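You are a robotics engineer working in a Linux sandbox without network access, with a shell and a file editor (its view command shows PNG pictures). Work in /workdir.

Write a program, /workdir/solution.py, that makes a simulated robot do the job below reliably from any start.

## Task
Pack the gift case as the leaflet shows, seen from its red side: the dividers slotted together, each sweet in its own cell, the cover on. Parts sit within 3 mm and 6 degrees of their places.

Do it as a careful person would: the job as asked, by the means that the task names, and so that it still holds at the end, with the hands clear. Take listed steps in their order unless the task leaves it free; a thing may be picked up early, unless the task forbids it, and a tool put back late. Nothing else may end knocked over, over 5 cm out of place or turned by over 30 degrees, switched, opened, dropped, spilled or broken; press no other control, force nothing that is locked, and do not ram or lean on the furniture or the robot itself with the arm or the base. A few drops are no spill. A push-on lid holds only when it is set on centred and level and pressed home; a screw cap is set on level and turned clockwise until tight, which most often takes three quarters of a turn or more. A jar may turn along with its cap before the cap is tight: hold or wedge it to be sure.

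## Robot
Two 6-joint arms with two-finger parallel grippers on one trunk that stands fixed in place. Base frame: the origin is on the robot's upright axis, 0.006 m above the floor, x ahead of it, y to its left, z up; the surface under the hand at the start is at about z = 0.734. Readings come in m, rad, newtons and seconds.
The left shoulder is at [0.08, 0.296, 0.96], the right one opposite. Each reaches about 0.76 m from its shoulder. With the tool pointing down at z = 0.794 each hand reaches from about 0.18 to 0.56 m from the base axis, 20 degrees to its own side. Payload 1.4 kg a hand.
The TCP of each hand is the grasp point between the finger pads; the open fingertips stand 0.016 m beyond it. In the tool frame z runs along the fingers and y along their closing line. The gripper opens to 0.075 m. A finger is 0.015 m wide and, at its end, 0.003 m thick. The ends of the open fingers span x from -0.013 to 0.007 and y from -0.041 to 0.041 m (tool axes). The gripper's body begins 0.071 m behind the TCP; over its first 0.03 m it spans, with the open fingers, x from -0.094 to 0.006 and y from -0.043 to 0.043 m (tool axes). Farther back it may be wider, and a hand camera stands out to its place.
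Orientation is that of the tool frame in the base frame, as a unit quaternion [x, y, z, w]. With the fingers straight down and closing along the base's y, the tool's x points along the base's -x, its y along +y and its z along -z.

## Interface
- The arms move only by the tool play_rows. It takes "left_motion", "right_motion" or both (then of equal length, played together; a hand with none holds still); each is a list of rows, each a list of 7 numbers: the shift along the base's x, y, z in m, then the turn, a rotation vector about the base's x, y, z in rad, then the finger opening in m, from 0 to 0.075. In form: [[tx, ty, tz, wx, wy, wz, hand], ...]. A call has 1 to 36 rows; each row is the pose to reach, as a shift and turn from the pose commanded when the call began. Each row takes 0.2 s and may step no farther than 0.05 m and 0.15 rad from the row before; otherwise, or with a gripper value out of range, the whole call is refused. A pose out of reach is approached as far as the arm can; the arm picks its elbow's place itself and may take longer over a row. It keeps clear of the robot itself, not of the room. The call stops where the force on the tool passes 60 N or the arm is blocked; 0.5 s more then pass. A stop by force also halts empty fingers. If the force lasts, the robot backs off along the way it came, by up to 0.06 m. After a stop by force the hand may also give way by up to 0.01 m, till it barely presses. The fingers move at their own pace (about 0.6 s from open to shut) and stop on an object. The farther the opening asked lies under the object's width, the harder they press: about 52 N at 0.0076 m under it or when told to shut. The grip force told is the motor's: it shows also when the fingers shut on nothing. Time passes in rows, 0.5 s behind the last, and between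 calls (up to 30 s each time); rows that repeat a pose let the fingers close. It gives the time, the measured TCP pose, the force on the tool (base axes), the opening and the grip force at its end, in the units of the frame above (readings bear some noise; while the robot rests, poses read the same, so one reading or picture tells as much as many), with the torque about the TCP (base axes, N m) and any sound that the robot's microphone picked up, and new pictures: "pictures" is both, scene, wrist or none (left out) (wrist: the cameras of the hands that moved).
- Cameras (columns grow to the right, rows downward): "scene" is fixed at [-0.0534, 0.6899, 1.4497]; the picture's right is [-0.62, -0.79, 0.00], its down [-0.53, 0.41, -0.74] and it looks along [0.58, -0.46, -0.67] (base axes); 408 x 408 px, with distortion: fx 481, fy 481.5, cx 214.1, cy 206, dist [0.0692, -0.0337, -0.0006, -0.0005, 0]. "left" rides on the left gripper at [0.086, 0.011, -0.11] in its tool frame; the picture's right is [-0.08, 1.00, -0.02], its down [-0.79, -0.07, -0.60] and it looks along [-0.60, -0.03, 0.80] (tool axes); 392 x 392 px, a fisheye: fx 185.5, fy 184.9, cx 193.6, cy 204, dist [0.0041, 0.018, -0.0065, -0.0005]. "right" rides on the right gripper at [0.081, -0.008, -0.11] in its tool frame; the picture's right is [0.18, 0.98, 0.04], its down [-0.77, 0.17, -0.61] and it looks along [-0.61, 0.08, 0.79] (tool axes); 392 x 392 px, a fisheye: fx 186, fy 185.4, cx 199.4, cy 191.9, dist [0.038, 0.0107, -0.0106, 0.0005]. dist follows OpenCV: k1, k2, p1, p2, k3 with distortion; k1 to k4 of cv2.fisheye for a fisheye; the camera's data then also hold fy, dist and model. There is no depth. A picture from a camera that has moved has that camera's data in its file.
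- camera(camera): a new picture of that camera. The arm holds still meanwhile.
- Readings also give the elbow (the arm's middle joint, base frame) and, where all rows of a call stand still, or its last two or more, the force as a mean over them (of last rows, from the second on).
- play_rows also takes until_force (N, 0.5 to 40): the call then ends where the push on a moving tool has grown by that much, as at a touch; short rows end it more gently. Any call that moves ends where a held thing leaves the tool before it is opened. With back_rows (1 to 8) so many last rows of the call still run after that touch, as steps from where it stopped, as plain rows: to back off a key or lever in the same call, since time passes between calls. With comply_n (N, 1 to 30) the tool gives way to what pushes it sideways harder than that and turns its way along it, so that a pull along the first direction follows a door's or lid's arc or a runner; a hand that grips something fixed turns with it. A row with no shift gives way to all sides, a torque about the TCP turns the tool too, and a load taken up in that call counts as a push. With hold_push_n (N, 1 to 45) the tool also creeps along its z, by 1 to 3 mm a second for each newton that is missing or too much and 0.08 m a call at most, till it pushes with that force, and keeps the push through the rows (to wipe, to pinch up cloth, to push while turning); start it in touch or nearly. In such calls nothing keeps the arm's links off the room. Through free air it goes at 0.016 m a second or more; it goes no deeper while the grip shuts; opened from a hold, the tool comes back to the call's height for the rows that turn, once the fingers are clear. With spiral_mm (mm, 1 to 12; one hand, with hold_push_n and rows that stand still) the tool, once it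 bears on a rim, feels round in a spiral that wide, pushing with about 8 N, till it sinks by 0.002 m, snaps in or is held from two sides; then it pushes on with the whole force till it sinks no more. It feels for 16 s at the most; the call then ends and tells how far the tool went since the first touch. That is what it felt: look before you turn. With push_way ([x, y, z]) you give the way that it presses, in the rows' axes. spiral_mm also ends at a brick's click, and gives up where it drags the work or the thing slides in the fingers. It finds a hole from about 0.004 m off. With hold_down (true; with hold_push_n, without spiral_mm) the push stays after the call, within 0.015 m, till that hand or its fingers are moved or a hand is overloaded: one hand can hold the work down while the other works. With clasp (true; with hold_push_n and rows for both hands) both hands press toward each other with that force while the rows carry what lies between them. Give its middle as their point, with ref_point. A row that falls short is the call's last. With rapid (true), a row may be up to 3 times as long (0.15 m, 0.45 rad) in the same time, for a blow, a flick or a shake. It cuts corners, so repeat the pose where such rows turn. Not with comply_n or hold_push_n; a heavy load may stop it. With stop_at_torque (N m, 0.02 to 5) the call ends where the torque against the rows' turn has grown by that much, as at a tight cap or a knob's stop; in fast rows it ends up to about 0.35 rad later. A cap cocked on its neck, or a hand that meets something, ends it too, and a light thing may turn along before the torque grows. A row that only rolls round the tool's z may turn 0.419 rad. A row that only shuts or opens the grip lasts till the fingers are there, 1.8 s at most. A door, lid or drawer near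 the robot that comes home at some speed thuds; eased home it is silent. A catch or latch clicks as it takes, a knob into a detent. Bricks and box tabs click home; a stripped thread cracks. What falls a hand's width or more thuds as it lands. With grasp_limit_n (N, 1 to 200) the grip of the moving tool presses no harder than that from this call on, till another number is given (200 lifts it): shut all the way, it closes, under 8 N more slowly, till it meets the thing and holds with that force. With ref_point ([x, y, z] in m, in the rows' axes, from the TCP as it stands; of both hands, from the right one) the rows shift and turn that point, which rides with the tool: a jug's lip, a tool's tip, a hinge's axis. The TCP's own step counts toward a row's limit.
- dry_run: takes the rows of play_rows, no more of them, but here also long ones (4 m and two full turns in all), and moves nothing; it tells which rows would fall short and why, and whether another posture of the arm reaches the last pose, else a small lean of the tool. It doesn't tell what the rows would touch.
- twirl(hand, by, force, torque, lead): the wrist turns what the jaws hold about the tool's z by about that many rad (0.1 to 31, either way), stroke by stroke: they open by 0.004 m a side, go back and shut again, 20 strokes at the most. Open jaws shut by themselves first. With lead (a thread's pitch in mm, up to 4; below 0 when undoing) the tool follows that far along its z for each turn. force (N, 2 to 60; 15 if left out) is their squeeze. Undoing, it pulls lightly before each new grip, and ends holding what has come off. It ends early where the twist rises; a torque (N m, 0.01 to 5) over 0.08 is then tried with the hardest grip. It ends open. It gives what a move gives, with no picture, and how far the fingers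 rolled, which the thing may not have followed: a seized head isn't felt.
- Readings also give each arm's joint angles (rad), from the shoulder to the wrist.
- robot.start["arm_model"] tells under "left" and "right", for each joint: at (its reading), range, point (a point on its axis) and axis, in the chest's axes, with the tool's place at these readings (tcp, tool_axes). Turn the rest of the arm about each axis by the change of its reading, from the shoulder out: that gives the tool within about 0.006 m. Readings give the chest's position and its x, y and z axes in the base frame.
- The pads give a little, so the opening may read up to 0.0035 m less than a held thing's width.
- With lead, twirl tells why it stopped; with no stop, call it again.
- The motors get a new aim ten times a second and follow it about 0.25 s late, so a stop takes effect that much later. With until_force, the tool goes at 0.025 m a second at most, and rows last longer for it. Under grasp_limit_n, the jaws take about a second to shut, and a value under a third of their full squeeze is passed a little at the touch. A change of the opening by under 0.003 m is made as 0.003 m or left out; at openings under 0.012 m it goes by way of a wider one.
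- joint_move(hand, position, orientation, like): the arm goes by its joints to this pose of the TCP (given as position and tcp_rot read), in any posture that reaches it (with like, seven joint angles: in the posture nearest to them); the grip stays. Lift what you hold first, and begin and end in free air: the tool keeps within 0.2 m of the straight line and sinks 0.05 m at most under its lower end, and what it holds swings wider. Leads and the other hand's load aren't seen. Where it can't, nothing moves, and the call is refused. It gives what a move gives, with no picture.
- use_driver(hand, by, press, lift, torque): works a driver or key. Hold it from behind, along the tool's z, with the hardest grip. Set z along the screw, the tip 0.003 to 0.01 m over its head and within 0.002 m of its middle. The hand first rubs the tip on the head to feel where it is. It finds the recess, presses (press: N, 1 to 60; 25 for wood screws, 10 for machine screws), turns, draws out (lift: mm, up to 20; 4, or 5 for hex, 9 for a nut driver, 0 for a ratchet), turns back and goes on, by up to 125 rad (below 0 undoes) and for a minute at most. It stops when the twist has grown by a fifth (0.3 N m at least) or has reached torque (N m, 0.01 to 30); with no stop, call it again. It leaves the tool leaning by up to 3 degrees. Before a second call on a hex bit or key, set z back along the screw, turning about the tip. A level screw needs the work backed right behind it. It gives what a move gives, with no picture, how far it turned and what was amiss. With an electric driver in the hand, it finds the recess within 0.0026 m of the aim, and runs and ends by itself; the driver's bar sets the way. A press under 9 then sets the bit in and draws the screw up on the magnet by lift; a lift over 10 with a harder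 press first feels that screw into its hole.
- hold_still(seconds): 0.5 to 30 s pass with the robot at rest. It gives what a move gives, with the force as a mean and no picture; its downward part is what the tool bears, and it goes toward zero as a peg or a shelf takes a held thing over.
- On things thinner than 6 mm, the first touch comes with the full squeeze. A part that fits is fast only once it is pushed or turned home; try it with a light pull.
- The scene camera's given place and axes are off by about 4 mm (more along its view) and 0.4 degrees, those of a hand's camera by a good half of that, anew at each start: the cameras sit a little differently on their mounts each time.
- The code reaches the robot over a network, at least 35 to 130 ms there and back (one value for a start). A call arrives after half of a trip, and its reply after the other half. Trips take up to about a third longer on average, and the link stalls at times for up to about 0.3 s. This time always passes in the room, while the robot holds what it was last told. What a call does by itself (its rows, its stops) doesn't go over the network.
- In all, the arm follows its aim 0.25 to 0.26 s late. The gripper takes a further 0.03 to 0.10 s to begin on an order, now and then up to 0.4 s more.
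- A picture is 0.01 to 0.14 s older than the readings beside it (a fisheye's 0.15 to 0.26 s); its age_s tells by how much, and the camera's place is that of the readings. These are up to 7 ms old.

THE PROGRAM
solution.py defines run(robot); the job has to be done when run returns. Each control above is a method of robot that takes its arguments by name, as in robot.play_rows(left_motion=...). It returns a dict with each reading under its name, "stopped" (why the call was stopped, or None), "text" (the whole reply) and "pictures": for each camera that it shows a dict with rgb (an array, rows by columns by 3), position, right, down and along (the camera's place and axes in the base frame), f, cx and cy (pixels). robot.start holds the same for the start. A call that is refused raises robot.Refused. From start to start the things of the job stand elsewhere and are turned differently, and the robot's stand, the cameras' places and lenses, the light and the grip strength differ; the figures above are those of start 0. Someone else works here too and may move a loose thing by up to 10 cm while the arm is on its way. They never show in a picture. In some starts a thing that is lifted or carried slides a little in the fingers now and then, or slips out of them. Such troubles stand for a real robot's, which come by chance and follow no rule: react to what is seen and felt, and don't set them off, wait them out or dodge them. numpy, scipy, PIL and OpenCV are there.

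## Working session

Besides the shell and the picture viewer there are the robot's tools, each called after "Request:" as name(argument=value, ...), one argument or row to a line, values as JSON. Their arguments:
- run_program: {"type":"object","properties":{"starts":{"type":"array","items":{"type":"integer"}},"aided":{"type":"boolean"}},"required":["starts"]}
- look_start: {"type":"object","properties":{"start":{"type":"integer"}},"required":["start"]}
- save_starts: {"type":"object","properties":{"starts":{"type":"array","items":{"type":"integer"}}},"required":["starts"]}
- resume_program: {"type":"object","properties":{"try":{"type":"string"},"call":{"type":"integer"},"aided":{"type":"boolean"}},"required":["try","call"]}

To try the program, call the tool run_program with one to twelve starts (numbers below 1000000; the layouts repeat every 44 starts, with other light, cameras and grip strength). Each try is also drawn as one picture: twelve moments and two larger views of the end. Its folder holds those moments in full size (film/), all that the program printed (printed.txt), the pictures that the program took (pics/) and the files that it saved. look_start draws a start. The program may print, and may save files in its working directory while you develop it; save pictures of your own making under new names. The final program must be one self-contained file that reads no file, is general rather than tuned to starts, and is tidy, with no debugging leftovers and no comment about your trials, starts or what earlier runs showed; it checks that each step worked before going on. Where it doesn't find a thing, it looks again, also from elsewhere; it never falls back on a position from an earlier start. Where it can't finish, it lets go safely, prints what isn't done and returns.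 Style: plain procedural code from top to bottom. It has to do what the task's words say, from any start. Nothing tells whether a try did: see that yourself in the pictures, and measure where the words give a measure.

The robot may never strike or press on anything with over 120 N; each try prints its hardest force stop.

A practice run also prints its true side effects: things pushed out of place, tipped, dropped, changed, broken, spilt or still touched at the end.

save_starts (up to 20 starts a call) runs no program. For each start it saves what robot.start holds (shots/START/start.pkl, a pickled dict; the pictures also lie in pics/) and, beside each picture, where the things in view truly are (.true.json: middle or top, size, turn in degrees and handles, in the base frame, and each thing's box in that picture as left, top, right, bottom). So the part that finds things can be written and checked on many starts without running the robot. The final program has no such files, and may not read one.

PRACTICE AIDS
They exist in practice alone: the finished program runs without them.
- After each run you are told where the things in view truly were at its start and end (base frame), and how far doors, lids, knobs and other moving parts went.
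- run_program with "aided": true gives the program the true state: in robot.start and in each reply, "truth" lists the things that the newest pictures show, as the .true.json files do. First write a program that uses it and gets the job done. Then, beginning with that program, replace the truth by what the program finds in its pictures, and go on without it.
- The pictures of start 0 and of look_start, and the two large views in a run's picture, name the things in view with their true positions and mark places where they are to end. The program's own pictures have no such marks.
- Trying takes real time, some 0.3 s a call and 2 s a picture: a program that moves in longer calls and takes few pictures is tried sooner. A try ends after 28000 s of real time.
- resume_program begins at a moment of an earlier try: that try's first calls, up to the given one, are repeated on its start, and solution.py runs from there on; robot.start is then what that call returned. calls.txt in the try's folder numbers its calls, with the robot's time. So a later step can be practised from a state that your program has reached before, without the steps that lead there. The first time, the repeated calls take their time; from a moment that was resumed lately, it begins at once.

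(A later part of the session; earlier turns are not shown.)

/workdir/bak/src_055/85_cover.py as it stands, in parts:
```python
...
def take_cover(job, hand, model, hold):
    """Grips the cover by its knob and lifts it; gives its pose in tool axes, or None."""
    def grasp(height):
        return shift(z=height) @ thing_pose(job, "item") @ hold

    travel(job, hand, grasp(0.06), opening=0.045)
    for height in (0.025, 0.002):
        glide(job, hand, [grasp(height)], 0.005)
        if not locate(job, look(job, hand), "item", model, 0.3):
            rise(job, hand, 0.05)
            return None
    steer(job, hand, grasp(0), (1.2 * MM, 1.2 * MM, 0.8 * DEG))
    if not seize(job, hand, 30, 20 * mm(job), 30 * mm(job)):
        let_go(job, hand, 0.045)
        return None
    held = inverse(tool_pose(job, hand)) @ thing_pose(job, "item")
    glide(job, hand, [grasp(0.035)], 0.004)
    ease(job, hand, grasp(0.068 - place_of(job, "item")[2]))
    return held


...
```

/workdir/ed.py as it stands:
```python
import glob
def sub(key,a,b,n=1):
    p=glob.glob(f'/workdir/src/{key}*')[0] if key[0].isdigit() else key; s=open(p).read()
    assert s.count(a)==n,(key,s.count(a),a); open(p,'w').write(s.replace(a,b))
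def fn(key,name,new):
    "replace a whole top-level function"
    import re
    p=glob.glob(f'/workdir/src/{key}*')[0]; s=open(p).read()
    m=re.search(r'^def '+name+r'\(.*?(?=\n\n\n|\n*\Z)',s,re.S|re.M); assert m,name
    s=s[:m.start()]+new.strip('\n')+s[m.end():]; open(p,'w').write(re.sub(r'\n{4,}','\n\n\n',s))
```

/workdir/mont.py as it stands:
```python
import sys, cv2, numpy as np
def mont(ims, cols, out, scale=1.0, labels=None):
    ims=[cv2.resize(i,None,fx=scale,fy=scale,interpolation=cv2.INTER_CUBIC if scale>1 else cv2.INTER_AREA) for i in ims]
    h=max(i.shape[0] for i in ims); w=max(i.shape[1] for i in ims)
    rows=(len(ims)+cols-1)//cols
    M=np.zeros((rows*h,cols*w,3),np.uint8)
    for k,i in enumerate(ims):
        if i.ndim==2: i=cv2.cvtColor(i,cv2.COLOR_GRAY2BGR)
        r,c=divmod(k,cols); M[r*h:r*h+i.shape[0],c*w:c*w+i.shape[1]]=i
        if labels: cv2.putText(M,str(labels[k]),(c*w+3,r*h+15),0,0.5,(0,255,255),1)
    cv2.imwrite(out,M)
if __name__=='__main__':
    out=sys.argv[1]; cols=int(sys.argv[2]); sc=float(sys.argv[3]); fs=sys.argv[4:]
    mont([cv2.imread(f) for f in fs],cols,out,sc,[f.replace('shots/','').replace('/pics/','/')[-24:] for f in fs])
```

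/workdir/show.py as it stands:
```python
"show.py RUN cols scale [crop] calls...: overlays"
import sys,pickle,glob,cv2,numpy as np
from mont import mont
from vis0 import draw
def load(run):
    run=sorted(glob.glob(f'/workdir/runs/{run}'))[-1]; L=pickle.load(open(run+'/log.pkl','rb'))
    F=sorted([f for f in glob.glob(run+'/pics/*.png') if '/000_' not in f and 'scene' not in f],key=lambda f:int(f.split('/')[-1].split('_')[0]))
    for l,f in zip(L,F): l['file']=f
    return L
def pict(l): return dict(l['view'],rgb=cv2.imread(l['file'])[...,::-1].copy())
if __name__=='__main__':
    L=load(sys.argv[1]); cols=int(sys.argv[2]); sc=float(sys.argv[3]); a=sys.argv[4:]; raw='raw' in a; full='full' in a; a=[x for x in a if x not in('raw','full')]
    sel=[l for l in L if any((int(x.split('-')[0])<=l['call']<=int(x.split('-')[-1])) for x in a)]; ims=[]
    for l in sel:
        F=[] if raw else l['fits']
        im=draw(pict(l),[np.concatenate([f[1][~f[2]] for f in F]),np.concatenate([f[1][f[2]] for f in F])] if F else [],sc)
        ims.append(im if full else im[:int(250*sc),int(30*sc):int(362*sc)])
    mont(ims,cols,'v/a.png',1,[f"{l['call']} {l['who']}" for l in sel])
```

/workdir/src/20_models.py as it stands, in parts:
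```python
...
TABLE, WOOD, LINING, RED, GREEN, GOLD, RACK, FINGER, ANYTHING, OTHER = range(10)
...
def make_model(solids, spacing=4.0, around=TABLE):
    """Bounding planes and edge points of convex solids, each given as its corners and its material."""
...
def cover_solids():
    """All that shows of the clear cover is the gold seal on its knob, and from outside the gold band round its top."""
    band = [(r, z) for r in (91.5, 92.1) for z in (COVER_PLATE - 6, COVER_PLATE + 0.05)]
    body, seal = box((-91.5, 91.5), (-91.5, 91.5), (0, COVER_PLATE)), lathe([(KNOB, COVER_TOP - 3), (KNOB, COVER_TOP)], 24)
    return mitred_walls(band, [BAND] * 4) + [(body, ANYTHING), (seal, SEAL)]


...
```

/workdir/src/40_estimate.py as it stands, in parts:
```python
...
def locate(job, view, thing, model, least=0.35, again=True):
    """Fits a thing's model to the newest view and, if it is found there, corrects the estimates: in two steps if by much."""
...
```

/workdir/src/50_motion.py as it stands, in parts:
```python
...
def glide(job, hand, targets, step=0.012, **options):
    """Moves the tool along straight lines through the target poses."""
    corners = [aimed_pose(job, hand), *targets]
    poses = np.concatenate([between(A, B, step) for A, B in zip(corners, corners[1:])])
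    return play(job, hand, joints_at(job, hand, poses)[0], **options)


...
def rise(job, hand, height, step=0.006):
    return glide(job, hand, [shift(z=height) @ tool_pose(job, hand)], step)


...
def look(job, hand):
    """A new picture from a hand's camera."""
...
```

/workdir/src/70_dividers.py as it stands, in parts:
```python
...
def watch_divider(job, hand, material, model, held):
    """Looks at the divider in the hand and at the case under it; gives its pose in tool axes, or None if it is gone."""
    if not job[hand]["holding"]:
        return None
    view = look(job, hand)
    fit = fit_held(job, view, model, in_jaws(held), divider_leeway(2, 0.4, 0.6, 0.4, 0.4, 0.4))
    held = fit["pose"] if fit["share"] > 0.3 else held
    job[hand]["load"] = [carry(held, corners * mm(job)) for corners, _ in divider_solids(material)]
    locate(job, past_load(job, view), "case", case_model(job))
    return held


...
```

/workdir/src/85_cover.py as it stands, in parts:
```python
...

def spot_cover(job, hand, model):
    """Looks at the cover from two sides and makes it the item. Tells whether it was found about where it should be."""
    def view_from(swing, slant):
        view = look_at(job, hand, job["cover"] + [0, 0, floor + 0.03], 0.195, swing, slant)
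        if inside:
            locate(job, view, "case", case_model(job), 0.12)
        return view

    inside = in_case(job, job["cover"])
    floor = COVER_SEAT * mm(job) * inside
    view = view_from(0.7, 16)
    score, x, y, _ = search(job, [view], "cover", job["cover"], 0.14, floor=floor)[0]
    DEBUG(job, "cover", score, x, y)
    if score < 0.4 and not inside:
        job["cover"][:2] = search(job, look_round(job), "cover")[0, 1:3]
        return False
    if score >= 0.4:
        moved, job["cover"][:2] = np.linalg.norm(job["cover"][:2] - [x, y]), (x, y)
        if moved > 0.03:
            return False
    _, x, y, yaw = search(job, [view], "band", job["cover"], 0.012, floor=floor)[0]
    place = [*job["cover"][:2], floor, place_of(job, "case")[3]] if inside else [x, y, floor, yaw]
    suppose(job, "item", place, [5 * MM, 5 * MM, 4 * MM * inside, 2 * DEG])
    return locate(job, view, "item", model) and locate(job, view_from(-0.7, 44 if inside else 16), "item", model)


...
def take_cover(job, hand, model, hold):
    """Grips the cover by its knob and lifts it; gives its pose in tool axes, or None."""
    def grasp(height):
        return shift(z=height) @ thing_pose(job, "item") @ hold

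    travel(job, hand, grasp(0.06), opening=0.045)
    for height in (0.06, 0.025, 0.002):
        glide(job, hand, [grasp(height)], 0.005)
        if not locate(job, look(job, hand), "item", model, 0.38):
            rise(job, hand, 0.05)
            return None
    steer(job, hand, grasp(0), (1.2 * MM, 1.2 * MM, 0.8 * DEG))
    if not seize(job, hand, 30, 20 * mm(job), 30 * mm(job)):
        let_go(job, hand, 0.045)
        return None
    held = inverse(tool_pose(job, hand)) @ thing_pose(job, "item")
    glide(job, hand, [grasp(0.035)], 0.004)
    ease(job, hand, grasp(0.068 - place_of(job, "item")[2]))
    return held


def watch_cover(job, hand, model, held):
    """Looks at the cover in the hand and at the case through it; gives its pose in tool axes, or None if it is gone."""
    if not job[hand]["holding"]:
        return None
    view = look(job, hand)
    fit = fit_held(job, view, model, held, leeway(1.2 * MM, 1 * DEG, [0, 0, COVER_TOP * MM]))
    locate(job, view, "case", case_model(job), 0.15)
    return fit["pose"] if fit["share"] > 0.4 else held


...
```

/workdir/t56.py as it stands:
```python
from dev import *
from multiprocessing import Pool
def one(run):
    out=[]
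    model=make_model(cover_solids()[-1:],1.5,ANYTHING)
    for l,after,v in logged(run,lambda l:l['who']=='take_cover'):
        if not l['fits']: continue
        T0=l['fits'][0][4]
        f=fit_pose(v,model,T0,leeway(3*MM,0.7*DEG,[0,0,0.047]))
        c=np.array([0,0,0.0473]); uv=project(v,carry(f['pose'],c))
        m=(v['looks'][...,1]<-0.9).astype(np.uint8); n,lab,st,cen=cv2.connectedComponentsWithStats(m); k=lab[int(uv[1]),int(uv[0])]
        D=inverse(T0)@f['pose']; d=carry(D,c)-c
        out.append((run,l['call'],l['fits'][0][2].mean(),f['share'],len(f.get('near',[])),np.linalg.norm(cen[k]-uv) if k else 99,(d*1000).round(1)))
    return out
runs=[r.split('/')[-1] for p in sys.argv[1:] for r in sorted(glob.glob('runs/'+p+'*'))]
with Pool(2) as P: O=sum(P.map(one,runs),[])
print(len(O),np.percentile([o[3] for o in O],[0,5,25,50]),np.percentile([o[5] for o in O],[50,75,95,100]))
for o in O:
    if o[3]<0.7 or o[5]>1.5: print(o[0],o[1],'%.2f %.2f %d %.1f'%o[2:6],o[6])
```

```bash
cd /workdir && cat > e1.py <<'EOF'
from ed import *
sub('85','''def spot_cover(''','''def sight_cover(job, view, model):
    """Fits the cover's seal, which shows best, and then the whole of it."""
    seal = make_model(cover_solids()[-1:], 1.5, ANYTHING)
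    return locate(job, view, "item", seal, 0.7) and locate(job, view, "item", model, 0.25)


def spot_cover(''')
sub('85','''    return locate(job, view, "item", model) and locate(job, view_from(-0.7, 44 if inside else 16), "item", model)''',
'''    return sight_cover(job, view, model) and sight_cover(job, view_from(-0.7, 44 if inside else 16), model)''')
sub('85','''    for height in (0.06, 0.025, 0.002):
        glide(job, hand, [grasp(height)], 0.005)
        if not locate(job, look(job, hand), "item", model, 0.38):
            rise(job, hand, 0.05)
            return None
''','''    for height in (0.025, 0.002):
        if not sight_cover(job, look(job, hand), model):
            rise(job, hand, 0.05)
            return None
        glide(job, hand, [grasp(height)], 0.005)
    sight_cover(job, look(job, hand), model)
''')
sub('85','fit["share"] > 0.4','fit["share"] > 0.3')
EOF
PYTHONPATH=. python3 e1.py; sed -i 's/o\[3\]<0.7 or o\[5\]>1.5/o[3]<0.8/' t56.py; python3 t56.py 04 05 | cut -c1-100 | head -30;  grep -n "STEP" runs/056_start39/dbg.txt | tr '\n' ' '; grep "result (" runs/056_start39/dbg.txt | cut -c1-150
```

```text
139 [0.205 0.474 0.975 1.   ] [ 2.3   52.137 99.    99.   ]
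042_start0 650 0.74 0.77 78 99.0 [ 0.7 -0.4 -1.9]
042_start2 803 0.43 0.72 78 99.0 [ 3.7  1.7 -0.6]
055_start35 637 0.24 0.21 78 99.0 [ 1.3 -1.5  2. ]
055_start35 645 0.25 0.23 78 99.0 [ 2.3 -0.9  5.3]
055_start35 653 0.25 0.29 78 99.0 [1.2 0.6 4.8]
056_start33 843 0.37 0.60 78 99.0 [ 3.   0.2 -2. ]
056_start33 857 0.34 0.49 78 1.1 [-1.9 -0.3 -1.9]
056_start33 871 0.37 0.63 78 99.0 [ 2.1 -0.2 -2. ]
056_start33 885 0.34 0.74 78 99.0 [ 6.2  0.3 -0.8]
056_start33 899 0.33 0.49 78 99.0 [-1.  -0.1  1.2]
056_start33 913 0.36 0.42 78 4.0 [-1.5  1.7 -1.2]
056_start33 927 0.38 0.45 78 4.5 [-1.3  2.  -2.7]
056_start33 941 0.36 0.58 78 2.5 [ 1.1 -0.6 -1.6]
056_start33 955 0.35 0.47 78 5.3 [ 0.9 -2.  -2.4]
056_start33 969 0.34 0.36 78 99.0 [-0.6  2.3 -0.3]
056_start33 983 0.39 0.47 78 99.0 [ 5.4 -0.3 -1.2]
1:[0] STEP finding the parts 77:[58] STEP green divider 130:[92] STEP green divider 181:[124] STEP gold divider 240:[159] STEP gold divider 294:[194] STEP back row of sweets 1087:[841] STEP middle row of sweets [320] result (2, 2) 12 [ 56.1 -56.2   5.8] 0.06358 ('jam b', [55.9, -56.8, 16.5], 0)
[424] result (2, 1) 11 [58.5 -0.3  5.8] 2.228 ('punch', [58.8, 53.8, 18.6], 0)
[494] result (2, 1) 11 [49.4  0.6  5.8] 6.606 ('punch', [49.6, 0.2, 18.6], 0)
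[525] result (2, 1) 11 [58.1 -0.9  5.8] 2.067 ('punch', [58.9, -1.0, 18.6], 0)
[562] result (2, 1) 11 [59.1  0.2  5.8] 2.833 ('punch', [60.0, -0.0, 18.6], 0)
[595] result (2, 1) 11 [56.8  0.1  5.8] 0.5813 ('punch', [56.9, 0.0, 18.6], 0)
[639] result (2, 0) 10 [54.1 56.6  5.8] 2.124 ('beehi', [51.6, 114.9, 19.6], 23)
[653] result (2, 0) 10 [50.9 57.9  5.8] 5.382 ('beehi', [51.6, 114.9, 19.6], 23)
[691] result (2, 0) 10 [60.3 56.6  5.8] 4.006 ('beehi', [57.9, 115.8, 20.7], 30)
[722] result (2, 0) 10 [53.4 56.5  5.8] 2.733 ('beehi', [50.6, 113.9, 19.6], 25)
[747] result (2, 0) 10 [60.9 54.2  5.8] 4.917 ('beehi', [56.8, 116.9, 20.7], 28)
[782] result (2, 0) 10 [55.4 53.7  5.8] 2.547 ('beehi', [51.6, 113.9, 19.6], 24)
[813] result (2, 0) 10 [53.5 58.7  5.8] 3.559 ('beehi', [51.6, 115.9, 19.6], 23)
[841] result (2, 0) 10 [57.9 54.1  5.8] 2.647 ('beehi', [54.7, 115.9, 19.6], 27)
[930] result (1, 2) 11 [ -0.7 -56.3   5.8] 0.6739 ('punch', [-1.0, -55.8, 18.6], 0)
```

```bash
cd /workdir && grep -v " mv \|squeeze" runs/056_start39/dbg.txt | awk -F'[][]' '$2<=200' | grep -v "now\|off\|ends\|inspect\|try" | cut -c1-130 | head -90
```

```text
[0] STEP finding the parts
[12] mount 1 [ 2.13  1.25 -4.87 -0.    0.02  0.01]
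[12] mount 1 [ 0.08 -1.47 -1.18  0.02  0.    0.03]
[12] find case 0.9319 0.568 -0.076 0
[12]   fit case 0.74 219 [-6.58  6.5  14.92 -3.61 -0.52  0.99]
[12]   fit case 0.75 203 [-0.05  0.06 -0.62 -0.52 -0.19 -0.08]
[15]   fit case 0.79 439 [ 2.32  6.42 11.61  0.49 -0.29 -0.24]
[17]   fit case 0.94 462 [-2.76 -1.83 -0.14 -0.68 -0.54  0.4 ]
[19]   fit case 0.75 480 [-0.78 -1.78 -0.6   0.05 -0.49 -0.13]
[23]   fit case 0.01 333 [ 5.78  2.59  4.55  0.31 -1.58  0.18]
[25]   fit case 0.07 480 [ 9.46  2.67 -2.07 -0.79 -2.09  0.4 ]
[27]   fit case 0.19 443 [ 3.72 12.69 -6.81  3.98 -3.05 -4.64]
[27] find case 0.6935 0.62 0.004 0
[27]   fit case 0.68 328 [-27.79 -36.71  35.5    0.61  -4.08   0.67]
[27]   fit case 0.75 291 [-1.95 -1.15  1.11  0.21 -1.38 -1.19]
[30]   fit case 0.19 413 [-9.54 -2.96 -1.33 -2.43  2.97  2.81]
[32]   fit case 0.15 391 [-4.73  3.5   6.07 -3.65 -0.69  2.97]
[34]   fit case 0.1 424 [-4.98  2.76 -0.7  -2.29  1.18  1.92]
[37]   fit case 0.61 363 [-19.03   2.58   3.38   1.43   0.29  -0.01]
[39]   fit case 0.31 405 [-2.82 -3.18 -0.32  0.09 -0.01 -0.04]
[41]   fit case 0.19 412 [-2.04 -5.26 -1.29 -0.14  0.36  0.77]
[41] find case 0.8344 0.604 -0.016 0
[41]   fit case 0.62 276 [-12.45 -15.59  24.06   0.58  -4.79  -1.14]
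[41]   fit case 0.63 267 [-0.77  0.22 -1.08  0.12 -0.49 -0.05]
[44]   fit case 0.37 375 [-24.12  11.11  14.11  -3.49  -1.39   3.69]
[44]   fit case 0.37 376 [-4.71  3.44  2.07 -0.18  0.12 -0.14]
[46]   fit case 0.37 454 [-0.3   1.47  9.02 -0.17 -0.32  0.44]
[48]   fit case 0.36 444 [-6.25  0.23  3.21 -0.52 -0.35 -0.87]
[52]   fit case 0.76 372 [ -2.45 -12.54   6.2    0.68  -0.46   0.03]
[54]   fit case 0.81 408 [-3.59 -2.14  6.24  1.48 -0.75  0.88]
[54]   fit case 0.81 408 [ 0.45 -0.5  -1.28  0.56 -0.52  0.49]
[56]   fit case 0.8 452 [ 4.56 -4.25 -1.51  0.92 -0.85  0.18]
[56] red [3.84 0.   0.   0.  ]
[58] card 0.7291 [12 13 10 13 14 11 10 11 12]
[58] sweet 10 0.812 [0. 0.]
[58] sweet 10 0.7122 [ -7.92 -53.45]
[58] sweet 11 0.8354 [-45.53  11.88]
[58] sweet 11 0.7978 [-65.33 -41.57]
[58] sweet 12 0.8876 [83.14  1.98]
[58] sweet 12 0.8349 [  19.8  -104.92]
[58] sweet 13 0.6611 [  63.35 -118.77]
[58] sweet 13 0.8293 [ 63.35 -67.31]
[58] sweet 14 0.6112 [ -39.59 -126.69]
[58] STEP green divider
[58] plan right 6.891 [  58.92    0.     26.03   -0.   -160.01   -0.  ] [  0.   0. 180.   1.]
[60] find rack 0.8717 0.5077 -0.2692 -0.1745
[60]   fit rack 0.99 163 [-2.64  0.83 -1.93 -0.07  0.48  1.78]
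[60]   fit rack 0.99 163 [-0.04  0.04 -0.06 -0.06  0.29  0.01]
[60] slots {0: 4, 1: 4, 2: 5, 3: 5}
[60] plan right 6.954 [  58.92    0.     26.03   -0.   -160.01   -0.  ] [  0.   0. 180.   1.]
[62]   fit rack 0.93 426 [-5.54 -0.54 -0.87 -0.11  0.37  0.15]
[64]   fit rack 0.86 407 [-1.13  0.48  1.7  -0.14 -0.04  0.07]
[70]   fit rack 0.62 407 [-1.51 -1.95 -1.58 -0.   -0.16 -0.25]
[76]   fit held 0.85 201 [-0.91  1.11  0.32 -0.01  0.09 -0.39]
[76]   fit case 0.74 383 [ 2.35 -0.91 -0.43  0.24 -0.35  0.32]
[82] result True [('green', [28, 0, 27], 2)]
[88]   fit case 0.81 342 [-0.64  0.35  1.83  0.4   0.26  0.09]
[90]   fit case 0.83 476 [-0.71  0.39  1.    0.01 -0.15  0.1 ]
[90]   fit held 0.87 238 [-0.01 -0.36 -0.95 -0.46 -1.99  0.11]
[92]   fit case 0.9 346 [ 0.23 -0.34  1.12  0.44  0.07 -0.17]
[92]   fit held 0.73 279 [-0.79 -0.47  0.24 -2.09  1.32 -0.08]
[92] STEP green divider
[92] plan right 2.959 [ 53.15   0.    26.88   0.   180.01   0.  ] [  0.   0. 180.   0.]
[94] find rack 0.8625 0.5035 -0.2713 -0.1047
[94]   fit rack 0.84 163 [-0.24 -0.05 -1.18 -0.03  0.36 -1.84]
[94]   fit rack 0.84 163 [-0.02  0.02 -0.19 -0.03  0.26 -0.  ]
[94] slots {1: 4, 2: 5, 3: 5}
[94] plan right 2.96 [ 53.12   0.    26.87   0.   180.01   0.  ] [  0.   0. 180.   0.]
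[96]   fit rack 0.91 294 [-3.02  0.77 -0.8  -0.02  0.47 -0.01]
[98]   fit rack 0.77 327 [-0.91  1.    0.76 -0.06  0.12 -0.1 ]
[103]   fit rack 0.58 306 [-0.77  1.1   1.45  0.1  -0.45 -0.7 ]
[109]   fit held 0.88 176 [ 0.16  0.78  0.11  0.37  0.03 -0.29]
[109]   fit case 0.87 497 [ 0.62 -1.42  0.19  0.54 -0.2  -0.15]
[114] result True [('green', [29, -1, 14], 0), ('green', [-32, 2, 26], 3)]
[120]   fit case 0.8 470 [ 0.27  2.28  0.65  0.41  0.15 -0.03]
[122]   fit case 0.82 528 [-0.74  1.16  0.53  0.01 -0.15 -0.02]
[122]   fit held 0.97 97 [-0.11  0.85 -3.45  0.41 -0.1  -0.04]
[124]   fit case 0.84 545 [ 0.58  1.14  1.28  0.62  0.43 -0.38]
[124]   fit held 0.74 280 [-0.65 -0.79  2.64 -2.66 -0.35 -0.04]
[124] STEP gold divider
[124] plan right 3.283 [-56.74   0.    26.13   0.   165.01   0.  ] [0. 0. 0. 0.]
[126] find rack 0.9866 0.4996 -0.2723 -0.1047
[126]   fit rack 0.9 163 [ 2.68  2.08 -1.1  -0.04  0.25 -1.72]
[126]   fit rack 0.9 163 [ 0.01  0.01 -0.25 -0.03  0.16 -0.01]
[126] slots {2: 5, 3: 5}
[126] plan right 3.281 [-56.7    0.    26.12   0.   165.01   0.  ] [0. 0. 0. 0.]
[128]   fit rack 0.95 249 [-0.47  1.54 -0.41 -0.19 -0.47 -0.14]
[130]   fit rack 0.76 246 [ 1.4   1.78  0.57 -0.17 -0.39 -0.08]
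[134]   fit rack 0.64 197 [-1.39  2.06  0.78 -0.06  0.28 -0.73]
[139]   fit held 0.63 30 [ 1.24  0.19  0.13 -0.02  0.07 -0.29]
```

```bash
cd /workdir && sed -n 60,160p src/65_survey.py; sed -n '/^def find/,/^def /p' src/60_search.py; grep -v " mv \|squeeze" runs/055_start39/dbg.txt | head -22 | cut -c1-100; python3 show.py 056_start39 4 1.1 full 12 15 23 25 27 30 37 52
```

```text
def in_case(job, point):
    return abs(within(job, "case", shift(*point))[:2, 3]).max() < CASE_OUTER


def find(job, views, thing, model, **where):
    """Searches the views for the case or the rack, and tells whether its model fits at one of the likeliest places."""
    for score, x, y, yaw in search(job, views, thing, most=2, **where):
        DEBUG(job, "find", thing, score, x, y, yaw)
        if score > 0.45:
            suppose(job, thing, [x, y, 0, yaw], [0.012, 0.012, 0, 4 * DEG])
            if any(locate(job, view, thing, model, 0.45) for view in by_steepness(job, views, thing_pose(job, thing)[:3, 3])[:2]):
                return True
    return False


def find_case(job, view):
    """Searches a view for the case, then checks from near by with both arms, which also shows their errors and its red side."""
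    before, views = {key: job[key].copy() for key in ("state", "doubt")}, []
    if find(job, [view], "case", case_model(job)):
        for hand in HANDS:
            for distance, swing in ((0.27, 0), (0.19, 1), (0.19, -1)):
                view = look_at(job, hand, thing_pose(job, "case")[:3, 3], distance, swing)
                views += [view] * locate(job, view, "case", case_model(job))
    if len(views) < 4:
        job.update(before)
        return False
    strip = box([1 - CASE_OUTER], range(-55, 56, 5), [CASE_STEP - 1]) * mm(job)
    sides = np.array([carry(on(job, "case", spin("z", k * np.pi / 2)), strip) for k in range(4)])
    redness = sum(likeness(sample(view["looks"], pixels(job, view, sides)), "red").mean(1) for view in views)
    DEBUG(job, "red", redness)
    job["state"][SLOT["case"] + 3] += redness.argmax() * np.pi / 2
    return True


def steepness(job, view, point):
    """The sine of the angle at which a view looks down on a point, or 0 if the point is hidden there."""
    free = sample(view["free"], pixels(job, view, point + lathe([(0, 20), (12, 20)], 4) * MM))
    return free.min() * unit(eye_pose(job, view)[:3, 3] - point)[2]


def by_steepness(job, views, point):
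    return sorted(views, key=lambda view: -steepness(job, view, point))


def read_order(job):
    """Looks out over the table, this way and that, until the packing card can be read."""
    for hand, side in (("right", 1), ("left", -1)):
        make_way(job, hand)
        for y, yaw, pitch in ((-0.03, 5, 58), (-0.15, -10, 55), (0.05, 25, 55), (-0.25, 0, 45), (-0.3, -30, 55)):
            travel(job, hand, shift(0.5, side * y, 1.0) @ pointing(side * yaw * DEG, pitch * DEG))
            order = read_card(look(job, hand))
            if order is not None:
                return order
    raise Trouble("the packing card can't be read")


def note_sweets(job, views, **where):
    """Finds again the sweets that are lost, and the loose ones that should show; any that is missing stays lost."""
    for sweet in job["sweets"]:
        searched = not where or abs(sweet["point"] - where["centre"])[:2].max() < where["reach"] - 0.01
        if searched and not in_case(job, sweet["point"]):
            sweet["lost"] |= max(steepness(job, view, sweet["point"]) for view in views) > 0.6
    known = [sweet["point"] for sweet in job["sweets"] if not sweet["lost"]]
    for kind in {sweet["kind"] for sweet in job["sweets"] if sweet["lost"]}:
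        sweets = [sweet for sweet in job["sweets"] if sweet["lost"] and sweet["kind"] == kind]
        places = search(job, views, kind, most=4, **where)
        merits = np.full((len(sweets), len(places) + len(sweets)), 0.25)
        for merit, sweet in zip(merits, sweets):
            gaps = np.array([np.linalg.norm(places[:, 1:3] - point[:2], axis=1) for point in [sweet["point"], *known, *sweet["not at"]]])
            unlikely = np.interp(gaps[0], [0.012, 0.018, 0.2, 0.3], [0, 0.15, 0.2, 0.45])
            merit[:len(places)] = (places[:, 0] - unlikely) * (gaps[1:] > 0.03).all(0)
        for sweet, k in zip(sweets, linear_sum_assignment(-merits)[1]):
            if k < len(places):
                DEBUG(job, "sweet", kind, places[k, 0], (places[k, 1:3] - sweet["point"][:2]) / MM)
                sweet["point"][:2], sweet["lost"] = places[k, 1:3], False


def survey(job):
    """Finds all the parts and the packing order."""
    job.update(packed=set(), sweets=[], racked={}, visited=[])
    views = look_round(job)
    for hand in HANDS:
        calibrate_mount(job, hand, views)
    for turned in (0.4, -0.4, None):
        if any(find_case(job, view) for view in views[::-1]):
            break
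        if turned is None:
            raise Trouble("the case is not to be found")
        views = look_round(job, turned)
    job["order"] = read_order(job)
    table = job["state"][SLOT["table"]]
    tray = np.median([search(job, views, kind)[0, 1:3] for kind in SYMBOLS], 0)
    job["sweets"] = [{"kind": kind, "point": np.r_[tray, table + TRAY_FLOOR * mm(job)], "lost": True, "not at": [], "cell": None}
                     for kind in job["order"].ravel()]
    note_sweets(job, views)
    _, x, y, yaw = search(job, views, "rack")[0]
    suppose(job, "rack", [x, y, 0, yaw], [0.012, 0.012, 0, 4 * DEG])
    job["cover"] = np.r_[search(job, views, "cover")[0, 1:3], table]


[0] STEP finding the parts
[12] mount 1 [ 2.13  1.25 -4.88 -0.    0.02  0.02]
[12] mount 1 [ 0.08 -1.47 -1.18  0.02  0.    0.03]
[12] find case 0.9305 0.568 -0.076 0
[12]   fit case 0.72 226 [-6.27  7.09 14.69 -3.48 -0.58  1.09]
[15]   fit case 0.72 452 [ 0.86  7.21 11.69 -0.14 -0.8  -0.1 ]
[17]   fit case 0.76 510 [ 1.66 -6.56 -0.4  -0.36 -0.13 -0.01]
[19]   fit case 0.76 478 [ 3.82 -2.31  1.27 -0.29 -1.01 -0.28]
[23]   fit case 0.82 315 [19.82 40.05 25.49  4.68 -4.87 -1.53]
[25]   fit case 0.76 469 [ 2.83  3.99 -1.39  0.17 -0.41  0.25]
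[27]   fit case 0.75 409 [ 5.79  2.94  1.38  0.57 -0.74  0.11]
[27] red [2.34 0.   0.   0.  ]
[29] card 0.7429 [12 13 10 13 14 11 10 11 12]
[29] sweet 10 0.7809 [ 0.   72.22]
[29] sweet 10 0.6644 [-7.81 17.57]
[29] sweet 11 0.8576 [-46.85  83.93]
[29] sweet 11 0.8422 [-64.41  29.28]
[29] sweet 12 0.9801 [ 21.47 -37.09]
[29] sweet 12 0.9727 [83.93 70.27]
[29] sweet 13 0.8634 [ 68.32 -50.75]
[29] sweet 13 0.8801 [68.32  0.  ]
[29] sweet 14 0.8687 [-37.09 -60.51]
```

View /workdir/v/a.png

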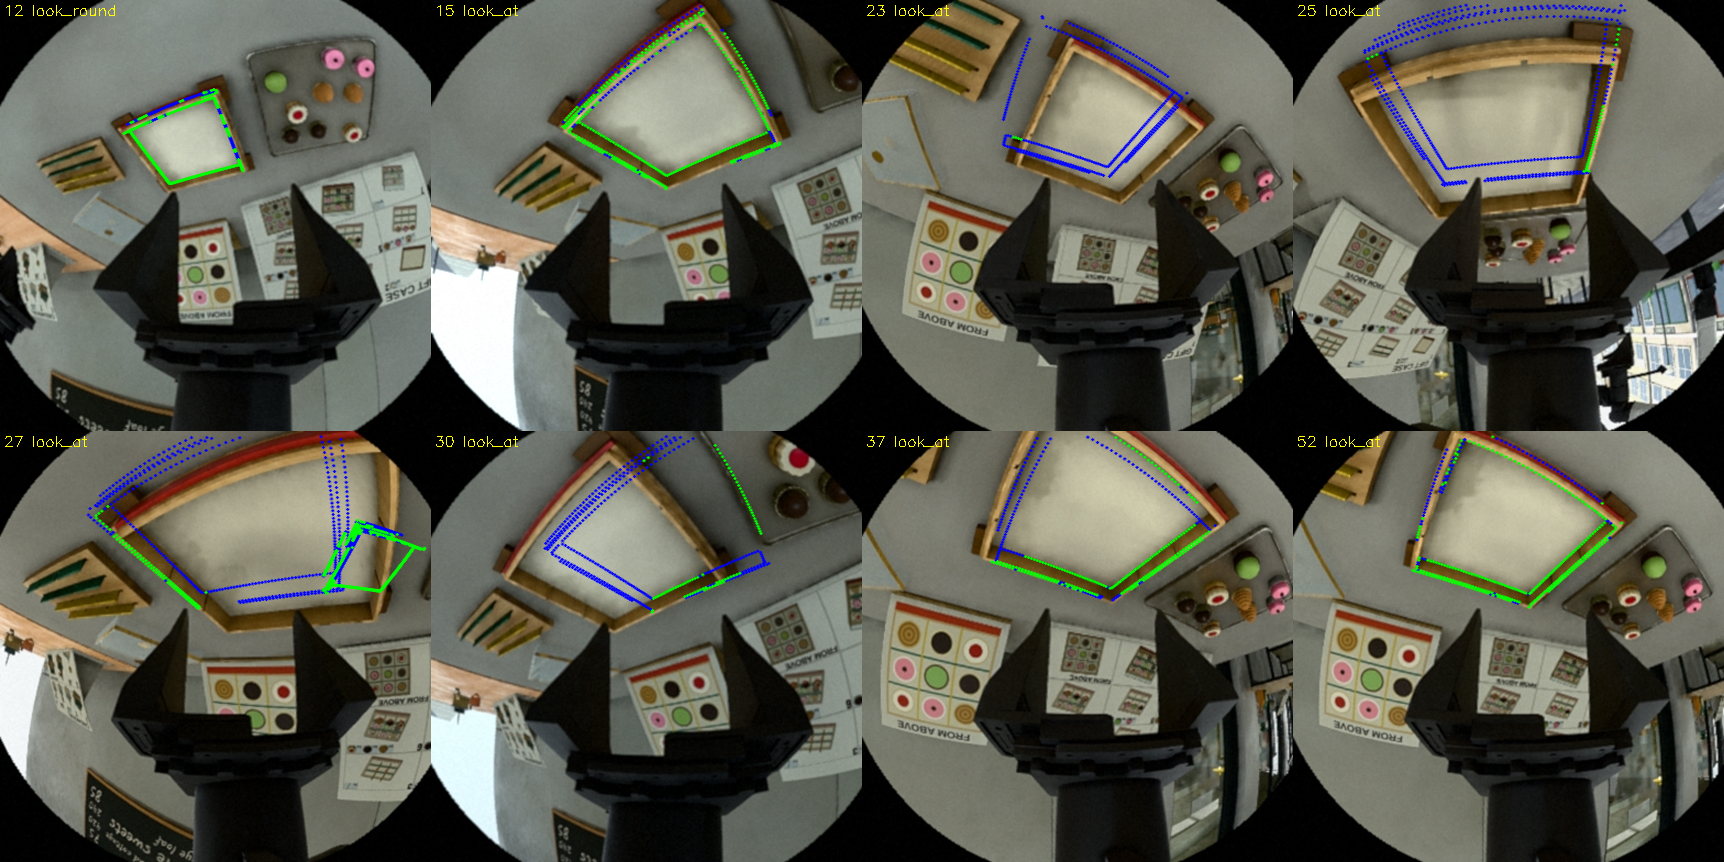

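```bash
cd /workdir && grep "fit case" runs/056_start39/dbg.txt | awk -F'[][]' '$2>194 && $2<660' | awk '{printf "%s%s ", $1,$4}'; echo; cat > t58.py <<'EOF'
import sys,glob,pickle,numpy as np,collections
D=collections.defaultdict(list)
for r in sorted(sum([glob.glob('runs/'+p+'*') for p in sys.argv[1:]],[])):
    if '056_start39' in r: continue
    try: L=pickle.load(open(r+'/log.pkl','rb'))
    except: continue
    for l in L:
        for f in l['fits']:
            if f[0]=='case':
                j=l['job']; stage='survey' if not j['sweets'] else 'div' if len(j['packed'])<4 and not any(s['cell'] for s in j['sweets']) else 'sweets'
                D[(stage,l['who'])].append((f[2].mean(),r[5:],l['call']))
for k,v in sorted(D.items()):
    print(k,len(v),np.percentile([x[0] for x in v],[0,1,5,25,50]).round(2),[(round(float(a),2),b,c) for a,b,c in sorted(v)[:3]])
EOF
python3 t58.py 048 05; sed -n '/^def search/,/^def /p' src/60_search.py; cat t54.py | head -40
```

```text
[265]0.43 [271]0.46 [281]0.81 [283]0.81 [286]0.73 [290]0.63 [310]0.71 [313]0.73 [318]0.81 [320]0.71 [389]0.47 [397]0.44 [415]0.75 [418]0.49 [420]0.44 [422]0.27 [424]0.36 [427]0.18 [432]0.37 [437]0.76 [440]0.49 [445]0.74 [450]0.64 [472]0.64 [475]0.66 [492]0.72 [494]0.67 [497]0.63 [500]0.79 [518]0.78 [523]0.73 [525]0.65 [528]0.63 [532]0.62 [555]0.67 [560]0.74 [562]0.68 [565]0.68 [568]0.71 [581]0.72 [593]0.73 [595]0.67 [620]0.39 [623]0.28 [635]0.51 [637]0.32 [639]0.33 [642]0.39 [647]0.29 [651]0.5 [653]0.3 [656]0.32 
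('div', 'look_at') 383 [0.04 0.05 0.32 0.7  0.8 ] [(0.04, '048_start17', 177), (0.04, '048_start17', 129), (0.04, '048_start17', 159)]
('div', 'reach_for') 30 [0.37 0.42 0.56 0.72 0.78] [(0.37, '054_start6', 130), (0.53, '054_start6', 128), (0.59, '051_start26', 97)]
('div', 'take_divider') 87 [0.23 0.23 0.24 0.55 0.6 ] [(0.23, '048_start17', 143), (0.23, '048_start17', 149), (0.24, '048_start17', 161)]
('div', 'watch_divider') 362 [0.17 0.28 0.5  0.67 0.7 ] [(0.17, '048_start17', 47), (0.17, '048_start17', 112), (0.17, '048_start17', 67)]
('survey', 'look_at') 219 [0.02 0.05 0.2  0.72 0.8 ] [(0.02, '056_start29', 71), (0.05, '048_start17', 29), (0.05, '048_start17', 17)]
('survey', 'look_round') 42 [0.03 0.05 0.14 0.59 0.8 ] [(0.03, '048_start17', 14), (0.07, '048_start17', 14), (0.14, '048_start17', 14)]
('sweets', 'look_again') 282 [0.37 0.43 0.52 0.68 0.73] [(0.37, '048_start26', 891), (0.42, '048_start13', 555), (0.43, '056_start29', 523)]
('sweets', 'look_at') 1376 [0.01 0.3  0.44 0.65 0.74] [(0.01, '055_start32', 366), (0.13, '055_start29', 667), (0.13, '055_start32', 1026)]
('sweets', 'rehearse') 26 [0.45 0.45 0.46 0.47 0.62] [(0.45, '056_start29', 785), (0.46, '056_start29', 819), (0.46, '056_start29', 775)]
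('sweets', 'watch_cover') 54 [0.05 0.06 0.1  0.3  0.36] [(0.05, '055_start35', 673), (0.07, '055_start29', 638), (0.1, '055_start29', 636)]
('sweets', 'watch_sweet') 570 [0.41 0.47 0.54 0.65 0.72] [(0.41, '048_start26', 876), (0.42, '048_start26', 907), (0.43, '048_start13', 571)]
def search(job, views, thing, centre=(0.48, 0), reach=(0.36, 0.66), most=1, floor=0.0):
    """The likeliest places of a thing within reach of a point, as rows of score, x, y and heading."""
    pixel, half, yaws = {"case": (4, 47, range(-45, 45, 5)), "rack": (4, 37, range(-90, 90, 4)),
                         "band": (2, 72, range(-45, 45, 2))}.get(thing, (2, 33, [0]))
    u, v = np.mgrid[-half:half + 1, -half:half + 1] * pixel
    height, areas = pattern_of(thing, u, v)
    counts = (np.ones(2) * reach / mm(job) / pixel).astype(int) + half
    x, y = np.mgrid[-counts[0]:counts[0] + 1, -counts[1]:counts[1] + 1] * pixel * mm(job) + np.reshape(centre[:2], (2, 1, 1))
    points = np.stack([x, y, np.full(x.shape, job["state"][SLOT["table"]] + floor + height * mm(job))], -1)
    maps, total = {trait: 0 for trait, _, _ in areas}, 1e-12
    for view in views:
        uv, steep = pixels(job, view, points), unit(eye_pose(job, view)[:3, 3] - points)[..., 2]
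        weight, looks = sample(view["free"], uv) * (steep > 0.3) * steep ** 12, sample(view["looks"], uv)
        maps, total = {trait: maps[trait] + weight * likeness(looks, trait) for trait in maps}, total + weight
    scores, shapes = [], np.outer(np.exp(1j * np.radians(yaws)), (0.9, 0.96, 1.02, 1.08) if thing == "case" else 1).ravel()
    for shape in shapes:
        areas = pattern_of(thing, ((u + 1j * v) / shape).real, ((u + 1j * v) / shape).imag)[1]
        scores.append(sum(cv2.filter2D(maps[trait] / total, -1, worth * area / area.sum()) for trait, worth, area in areas))
    score, places = np.full(x.shape, -1.0), []
    score[half:-half, half:-half] = np.max(scores, 0)[half:-half, half:-half]
    score[np.min([np.linalg.norm((points - job[hand]["links"]["root"])[..., :2], axis=2) for hand in HANDS], 0) > 0.78] = -1
    if thing in SYMBOLS:
        walls_and_blocks = abs(abs(carry(inverse(thing_pose(job, "case")), points)[..., :2]).max(2) / mm(job) - 100) < 26
        score[walls_and_blocks] = -1
    for _ in range(most):
        i, j = np.unravel_index(score.argmax(), score.shape)
        places.append([score[i, j], x[i, j], y[i, j], np.angle(shapes[np.argmax([s[i, j] for s in scores])])])
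        score[np.hypot(x - x[i, j], y - y[i, j]) < 0.0005 * pixel * half] = -1
    return np.array(places)


# Looks of the packing card's symbols against their background: of the least red part and of the reddest part.
SYMBOLS = {BEEHIVE: [[0.25, -0.58, -0.55], [0.32, -0.62, -0.68]], PUNCH: [[0.36, 0.22, -0.1], [0.46, 0.29, -0.25]],
           JAM: [[0.08, 0.04, 0.05], [0.95, -0.2, -1.0]], RUM: [[0.16, -0.12, -1.45], [0.26, -0.12, -1.55]],
           MARZIPAN: [[-0.25, -0.47, -0.33], [-0.21, -0.45, -0.36]]}


def read_grid(view, middle, axes):
"replay cached observations through the filter; innovation statistics. usage: t54.py SRC [python statements]"
import sys,glob,pickle,re,copy,os
for f in sorted(glob.glob(sys.argv[1]+'/[0-9]*.py')):
    s=open(f).read()
    for a in sys.argv[2:]:
        if '=>' in a: s=s.replace(*a.split('=>'))
    exec(compile(s,f,'exec'))
from multiprocessing import Pool
np.set_printoptions(precision=2,suppress=True,linewidth=200)
def DEBUG(*a): pass
def one(run):
    global fit_pose
    last,obs=pickle.load(open(f'cache/obs_{run}.pkl','rb'))
    if not obs: return []
    class R: start=pickle.load(open(f'shots/{int(run.split("start")[1])}/start.pkl','rb'))
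    job=begin(R); M=pickle.load(open(f'runs/{run}/mov.pkl','rb')); calls=[int(l[1:l.index(']')]) for l in open(f'runs/{run}/dbg.txt') if re.match(r'\[\d+\]   mv ',l)]
    for h in HANDS: job[h]['mount']=last[h]['mount']
    K=38 if len(last['state'])==50 else SLOT['case']
    suppose(job,'case',last['state'][K:K+4],[0.012,0.012,0,4*DEG]); k=0; out=[]; n={h:0 for h in HANDS}; item=None
    def moved(h,q):
        r={}
        for g in HANDS:
            T=tool_at(job[g]['links'],q if g==h else job[g]['joints'])
            r.update({g+'_position':T[:3,3],g+'_tcp_rot':Rotation.from_matrix(T[:3,:3]).as_quat(),g+'_grip_width':0.07,g+'_gripper_force':0})
        note_readings(job,r)
    for o in obs:
        while k<len(M) and calls[k]<=o['call']: moved(*M[k][:2]); k+=1
        moved(o['hand'],o['q']); first=[]; new=o['thing']=='item' and (item is None or abs(item-o['item'])[:2].max()>0.025)
        if new: item=o['item']; 
        if o['thing']=='item' and new:
            E=eye_pose(job,dict(hand=o['hand'],joints=o['q']))@pose(o['T'][:3,:3],o['T'][:3,3]*mm(job)/MM); suppose(job,'item',[E[0,3],E[1,3],0,np.arctan2(E[1,0],E[0,0])],[.01,.01,0,.05])
        def fit_pose(view,model,expected,st):
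            T=o['T']@spin('z',np.round(to_six(inverse(o['T'])@expected)[5]/(np.pi/2))*np.pi/2); A=np.kron(np.eye(2),(inverse(T)@o['T'])[:3,:3]); I=A@o['info']@A.T
            x=to_six(inverse(expected)@T); first.append(x); return dict(pose=expected@from_six(np.linalg.solve(I+st,I@x)),information=I,share=1)
        locate(job,dict(hand=o['hand'],joints=o['q']),o['thing'],dict(points=np.zeros((1,3)),around=0)); n[o['hand']]+=1
        if not new: out.append((run,o['hand'],n[o['hand']],o['thing'],o['who'],np.linalg.norm(first[0][:3])*1000,np.degrees(np.linalg.norm(first[0][3:]))))
    return out
with Pool(2) as P: O=sum(P.map(one,[f[10:-4] for f in sorted(glob.glob('cache/obs_*'))],1),[])
def st(name,f):
    e=np.array([o[5:] for o in O if f(o)]); return f'{name} {np.percentile(e[:,0],[50,90,99]).round(2)} {np.median(e[:,1]):.2f}'
```

```bash
cd /workdir && sed -i 's/^OUT=\[\]/OUT=[]; SIX=lambda T:0/' t59.py && time python3 t59.py '02 03 04 05'
```

```text
36 ok 36 at once 36 least shares [56.3 65.4 68.2 68.4 69.  69.7 70.  70.2]
036_start36 True 0.77/6 0.77/0 | 0.57/11 | 0.74/4 | 0.56/2 | 0.64/8 0.64/0 | 0.67/1 | 0.72/1
real	1m32.588s
user	2m58.647s
sys	0m2.223s
```

```bash
cd /workdir && python3 - <<'EOF'
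import pickle,numpy as np
np.set_printoptions(precision=1,suppress=True,linewidth=200)
O=pickle.load(open('cache/t59.pkl','rb'))
for o in O:
    if any(k in o[0] for k in ('t39','t29','t41','t17','t36','t33')): print(o[0],o[4],np.degrees(o[5][9:12]),np.degrees(o[5][27:30]))
S=np.array([o[5] for o in O]); A=np.r_[S[:,:12],S[:,18:30]]*np.r_[[1000]*3,[57.3]*9]
print(A.mean(0),A.std(0),abs(A).max(0))
EOF
grep "result (" runs/056_start41/dbg.txt | cut -c1-110
```

```text
036_start36 0.77/6 0.77/0 | 0.57/11 | 0.74/4 | 0.56/2 | 0.64/8 0.64/0 | 0.67/1 | 0.72/1 [ 1.7 -2.1 -2. ] [-1.5  0.8  2. ]
055_start17 0.92/45 0.91/4 | 0.99/5 | 0.79/2 | 0.84/2 | 0.91/8 0.91/1 | 0.84/1 | 0.86/1 [-0.9 -0.   0.7] [-1.5 -0.6  0. ]
056_start29 0.56/11 0.56/0 | 0.75/6 | 0.71/2 | 0.71/1 | 0.77/52 0.78/14 | 0.73/4 | 0.69/4 [ 1.  -0.9 -1.9] [ 7.2  1.5 -2.6]
056_start33 0.91/17 0.91/0 | 0.93/6 | 0.93/1 | 0.95/1 | 0.73/4 | 0.77/1 | 0.89/1 [ 2.7 -0.1  1.4] [-0.3  0.   0.1]
056_start39 0.74/18 0.75/1 | 0.79/13 | 0.94/3 | 0.75/2 | 0.86/48 0.84/11 | 0.78/4 | 0.82/5 [ 2.9  2.2 -0.3] [ 5.6  1.  -2.4]
056_start41 0.80/36 0.80/4 | 0.95/6 | 0.90/13 | 0.94/13 | 0.95/22 0.94/5 | 0.92/3 | 0.82/4 [-3.2  1.2  0.1] [ 4.3 -1.  -4.4]
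[ 2.1 -0.6  0.6 -0.  -0.3 -0.1 -0.1  0.2  0.   0.6  0.1 -0.4] [9.5 4.6 3.  0.1 0.3 0.2 0.3 0.3 0.1 2.2 1.2 2.1] [27.3 10.9  9.5  0.4  1.2  0.9  1.   1.2  0.5  7.2  2.5  5. ]
[241] result (2, 2) 12 [ 55.5 -57.    5.8] 1.044 ('jam b', [56.3, -57.0, 15.9], 0)
[308] result (2, 1) 11 [54.1 -0.5  5.8] 2.01 ('punch', [55.0, -0.8, 18.0], 0)
[339] result (2, 1) 11 [55.5 -2.   5.8] 2.037 ('punch', [56.0, -1.9, 18.0], 0)
[383] result (2, 1) 11 [57.5 -1.   5.8] 1.55 ('punch', [58.2, -0.9, 18.0], 0)
[416] result (2, 0) 10 [55.3 53.7  5.8] 2.485 ('beehi', [55.7, 53.2, 20.1], 0)
[452] result (2, 0) 10 [55.6 53.1  5.8] 3.001 ('beehi', [56.8, 53.1, 20.1], 0)
[482] result (2, 0) 10 [56.4 55.4  5.8] 0.8213 ('beehi', [56.9, 55.3, 20.1], 0)
[522] result (1, 2) 11 [ -2.  -56.1   5.8] 1.944 ('punch', [-1.9, -56.0, 18.0], 0)
[579] result (1, 2) 11 [ -0.7 -58.6   5.8] 2.401 ('punch', [-0.9, -58.2, 18.0], 0)
[615] result (1, 2) 11 [  0.5 -56.1   5.8] 0.4599 ('punch', [-0.8, -56.1, 18.0], 0)
[653] result (1, 1) 14 [-0.9 -0.8  5.8] 1.129 ('marzi', [-2.2, -0.9, 19.0], 0)
[694] result (1, 0) 13 [-2.2 58.   5.8] 2.719 ('rum b', [-2.2, 58.4, 19.0], 0)
[721] result (1, 0) 13 [-0.5 55.7  5.8] 0.6746 ('rum b', [-0.2, 56.1, 19.0], 0)
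[757] result (0, 2) 10 [-57.8 -56.1   5.8] 1.525 ('beehi', [-59.0, -55.1, 20.1], 0)
[788] result (0, 2) 10 [-57.5 -57.4   5.8] 1.696 ('beehi', [-58.1, -57.3, 20.1], 0)
[821] result (0, 2) 10 [-56.7 -57.2   5.8] 1.057 ('beehi', [-57.0, -57.4, 20.1], 0)
[857] result (0, 1) 13 [-56.8   0.    5.8] 0.5734 ('rum b', [-57.2, -0.2, 19.0], 0)
[893] result (0, 0) 12 [-54.8  55.9   5.8] 1.372 ('jam b', [-55.3, 56.9, 15.9], 0)
[922] result (0, 0) 12 [-55.5  57.4   5.8] 1.324 ('jam b', [-56.3, 58.0, 15.9], 0)
[937] result (0, 0) 12 [-55.6  57.5   5.8] 1.365 ('jam b', [-56.3, 58.0, 15.9], 0)
[941] result (0, 1) 13 [-56.8  -0.1   5.8] 0.5686 ('rum b', [-57.2, -0.2, 19.0], 0)
[945] result (0, 2) 10 [-56.6 -57.5   5.8] 1.259 ('beehi', [-58.1, -57.3, 20.1], 0)
[949] result (1, 0) 13 [-0.5 55.5  5.8] 0.8155 ('rum b', [-1.3, 56.2, 19.0], 0)
[953] result (1, 1) 14 [-0.8 -0.6  5.8] 0.9876 ('marzi', [-2.2, -0.9, 19.0], 0)
[957] result (1, 2) 11 [  0.7 -56.    5.8] 0.7391 ('punch', [-0.8, -56.1, 18.0], 0)
[961] result (2, 0) 10 [57.4 55.6  5.8] 1.293 ('beehi', [56.9, 55.3, 20.1], 0)
[965] result (2, 1) 11 [58.6 -0.6  5.8] 2.387 ('punch', [58.2, -0.9, 18.0], 0)
[1019] result (2, 1) 11 [56.1 -2.2  5.8] 2.1 ('punch', [54.9, -2.9, 18.0], 0)
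[1077] result (2, 1) 11 [54.5 -1.6  5.8] 2.237 ('punch', [53.9, -1.8, 18.0], 0)
[1147] result (2, 1) 11 [55.5 -2.3  5.8] 2.324 ('punch', [56.0, -2.9, 18.0], 0)
[1196] result (2, 1) 11 [57.2  0.1  5.8] 0.9778 ('punch', [57.2, 0.2, 18.0], 0)
[1201] result (2, 2) 12 [ 56.  -57.    5.8] 0.7715 ('jam b', [56.3, -57.0, 15.9], 0)
```

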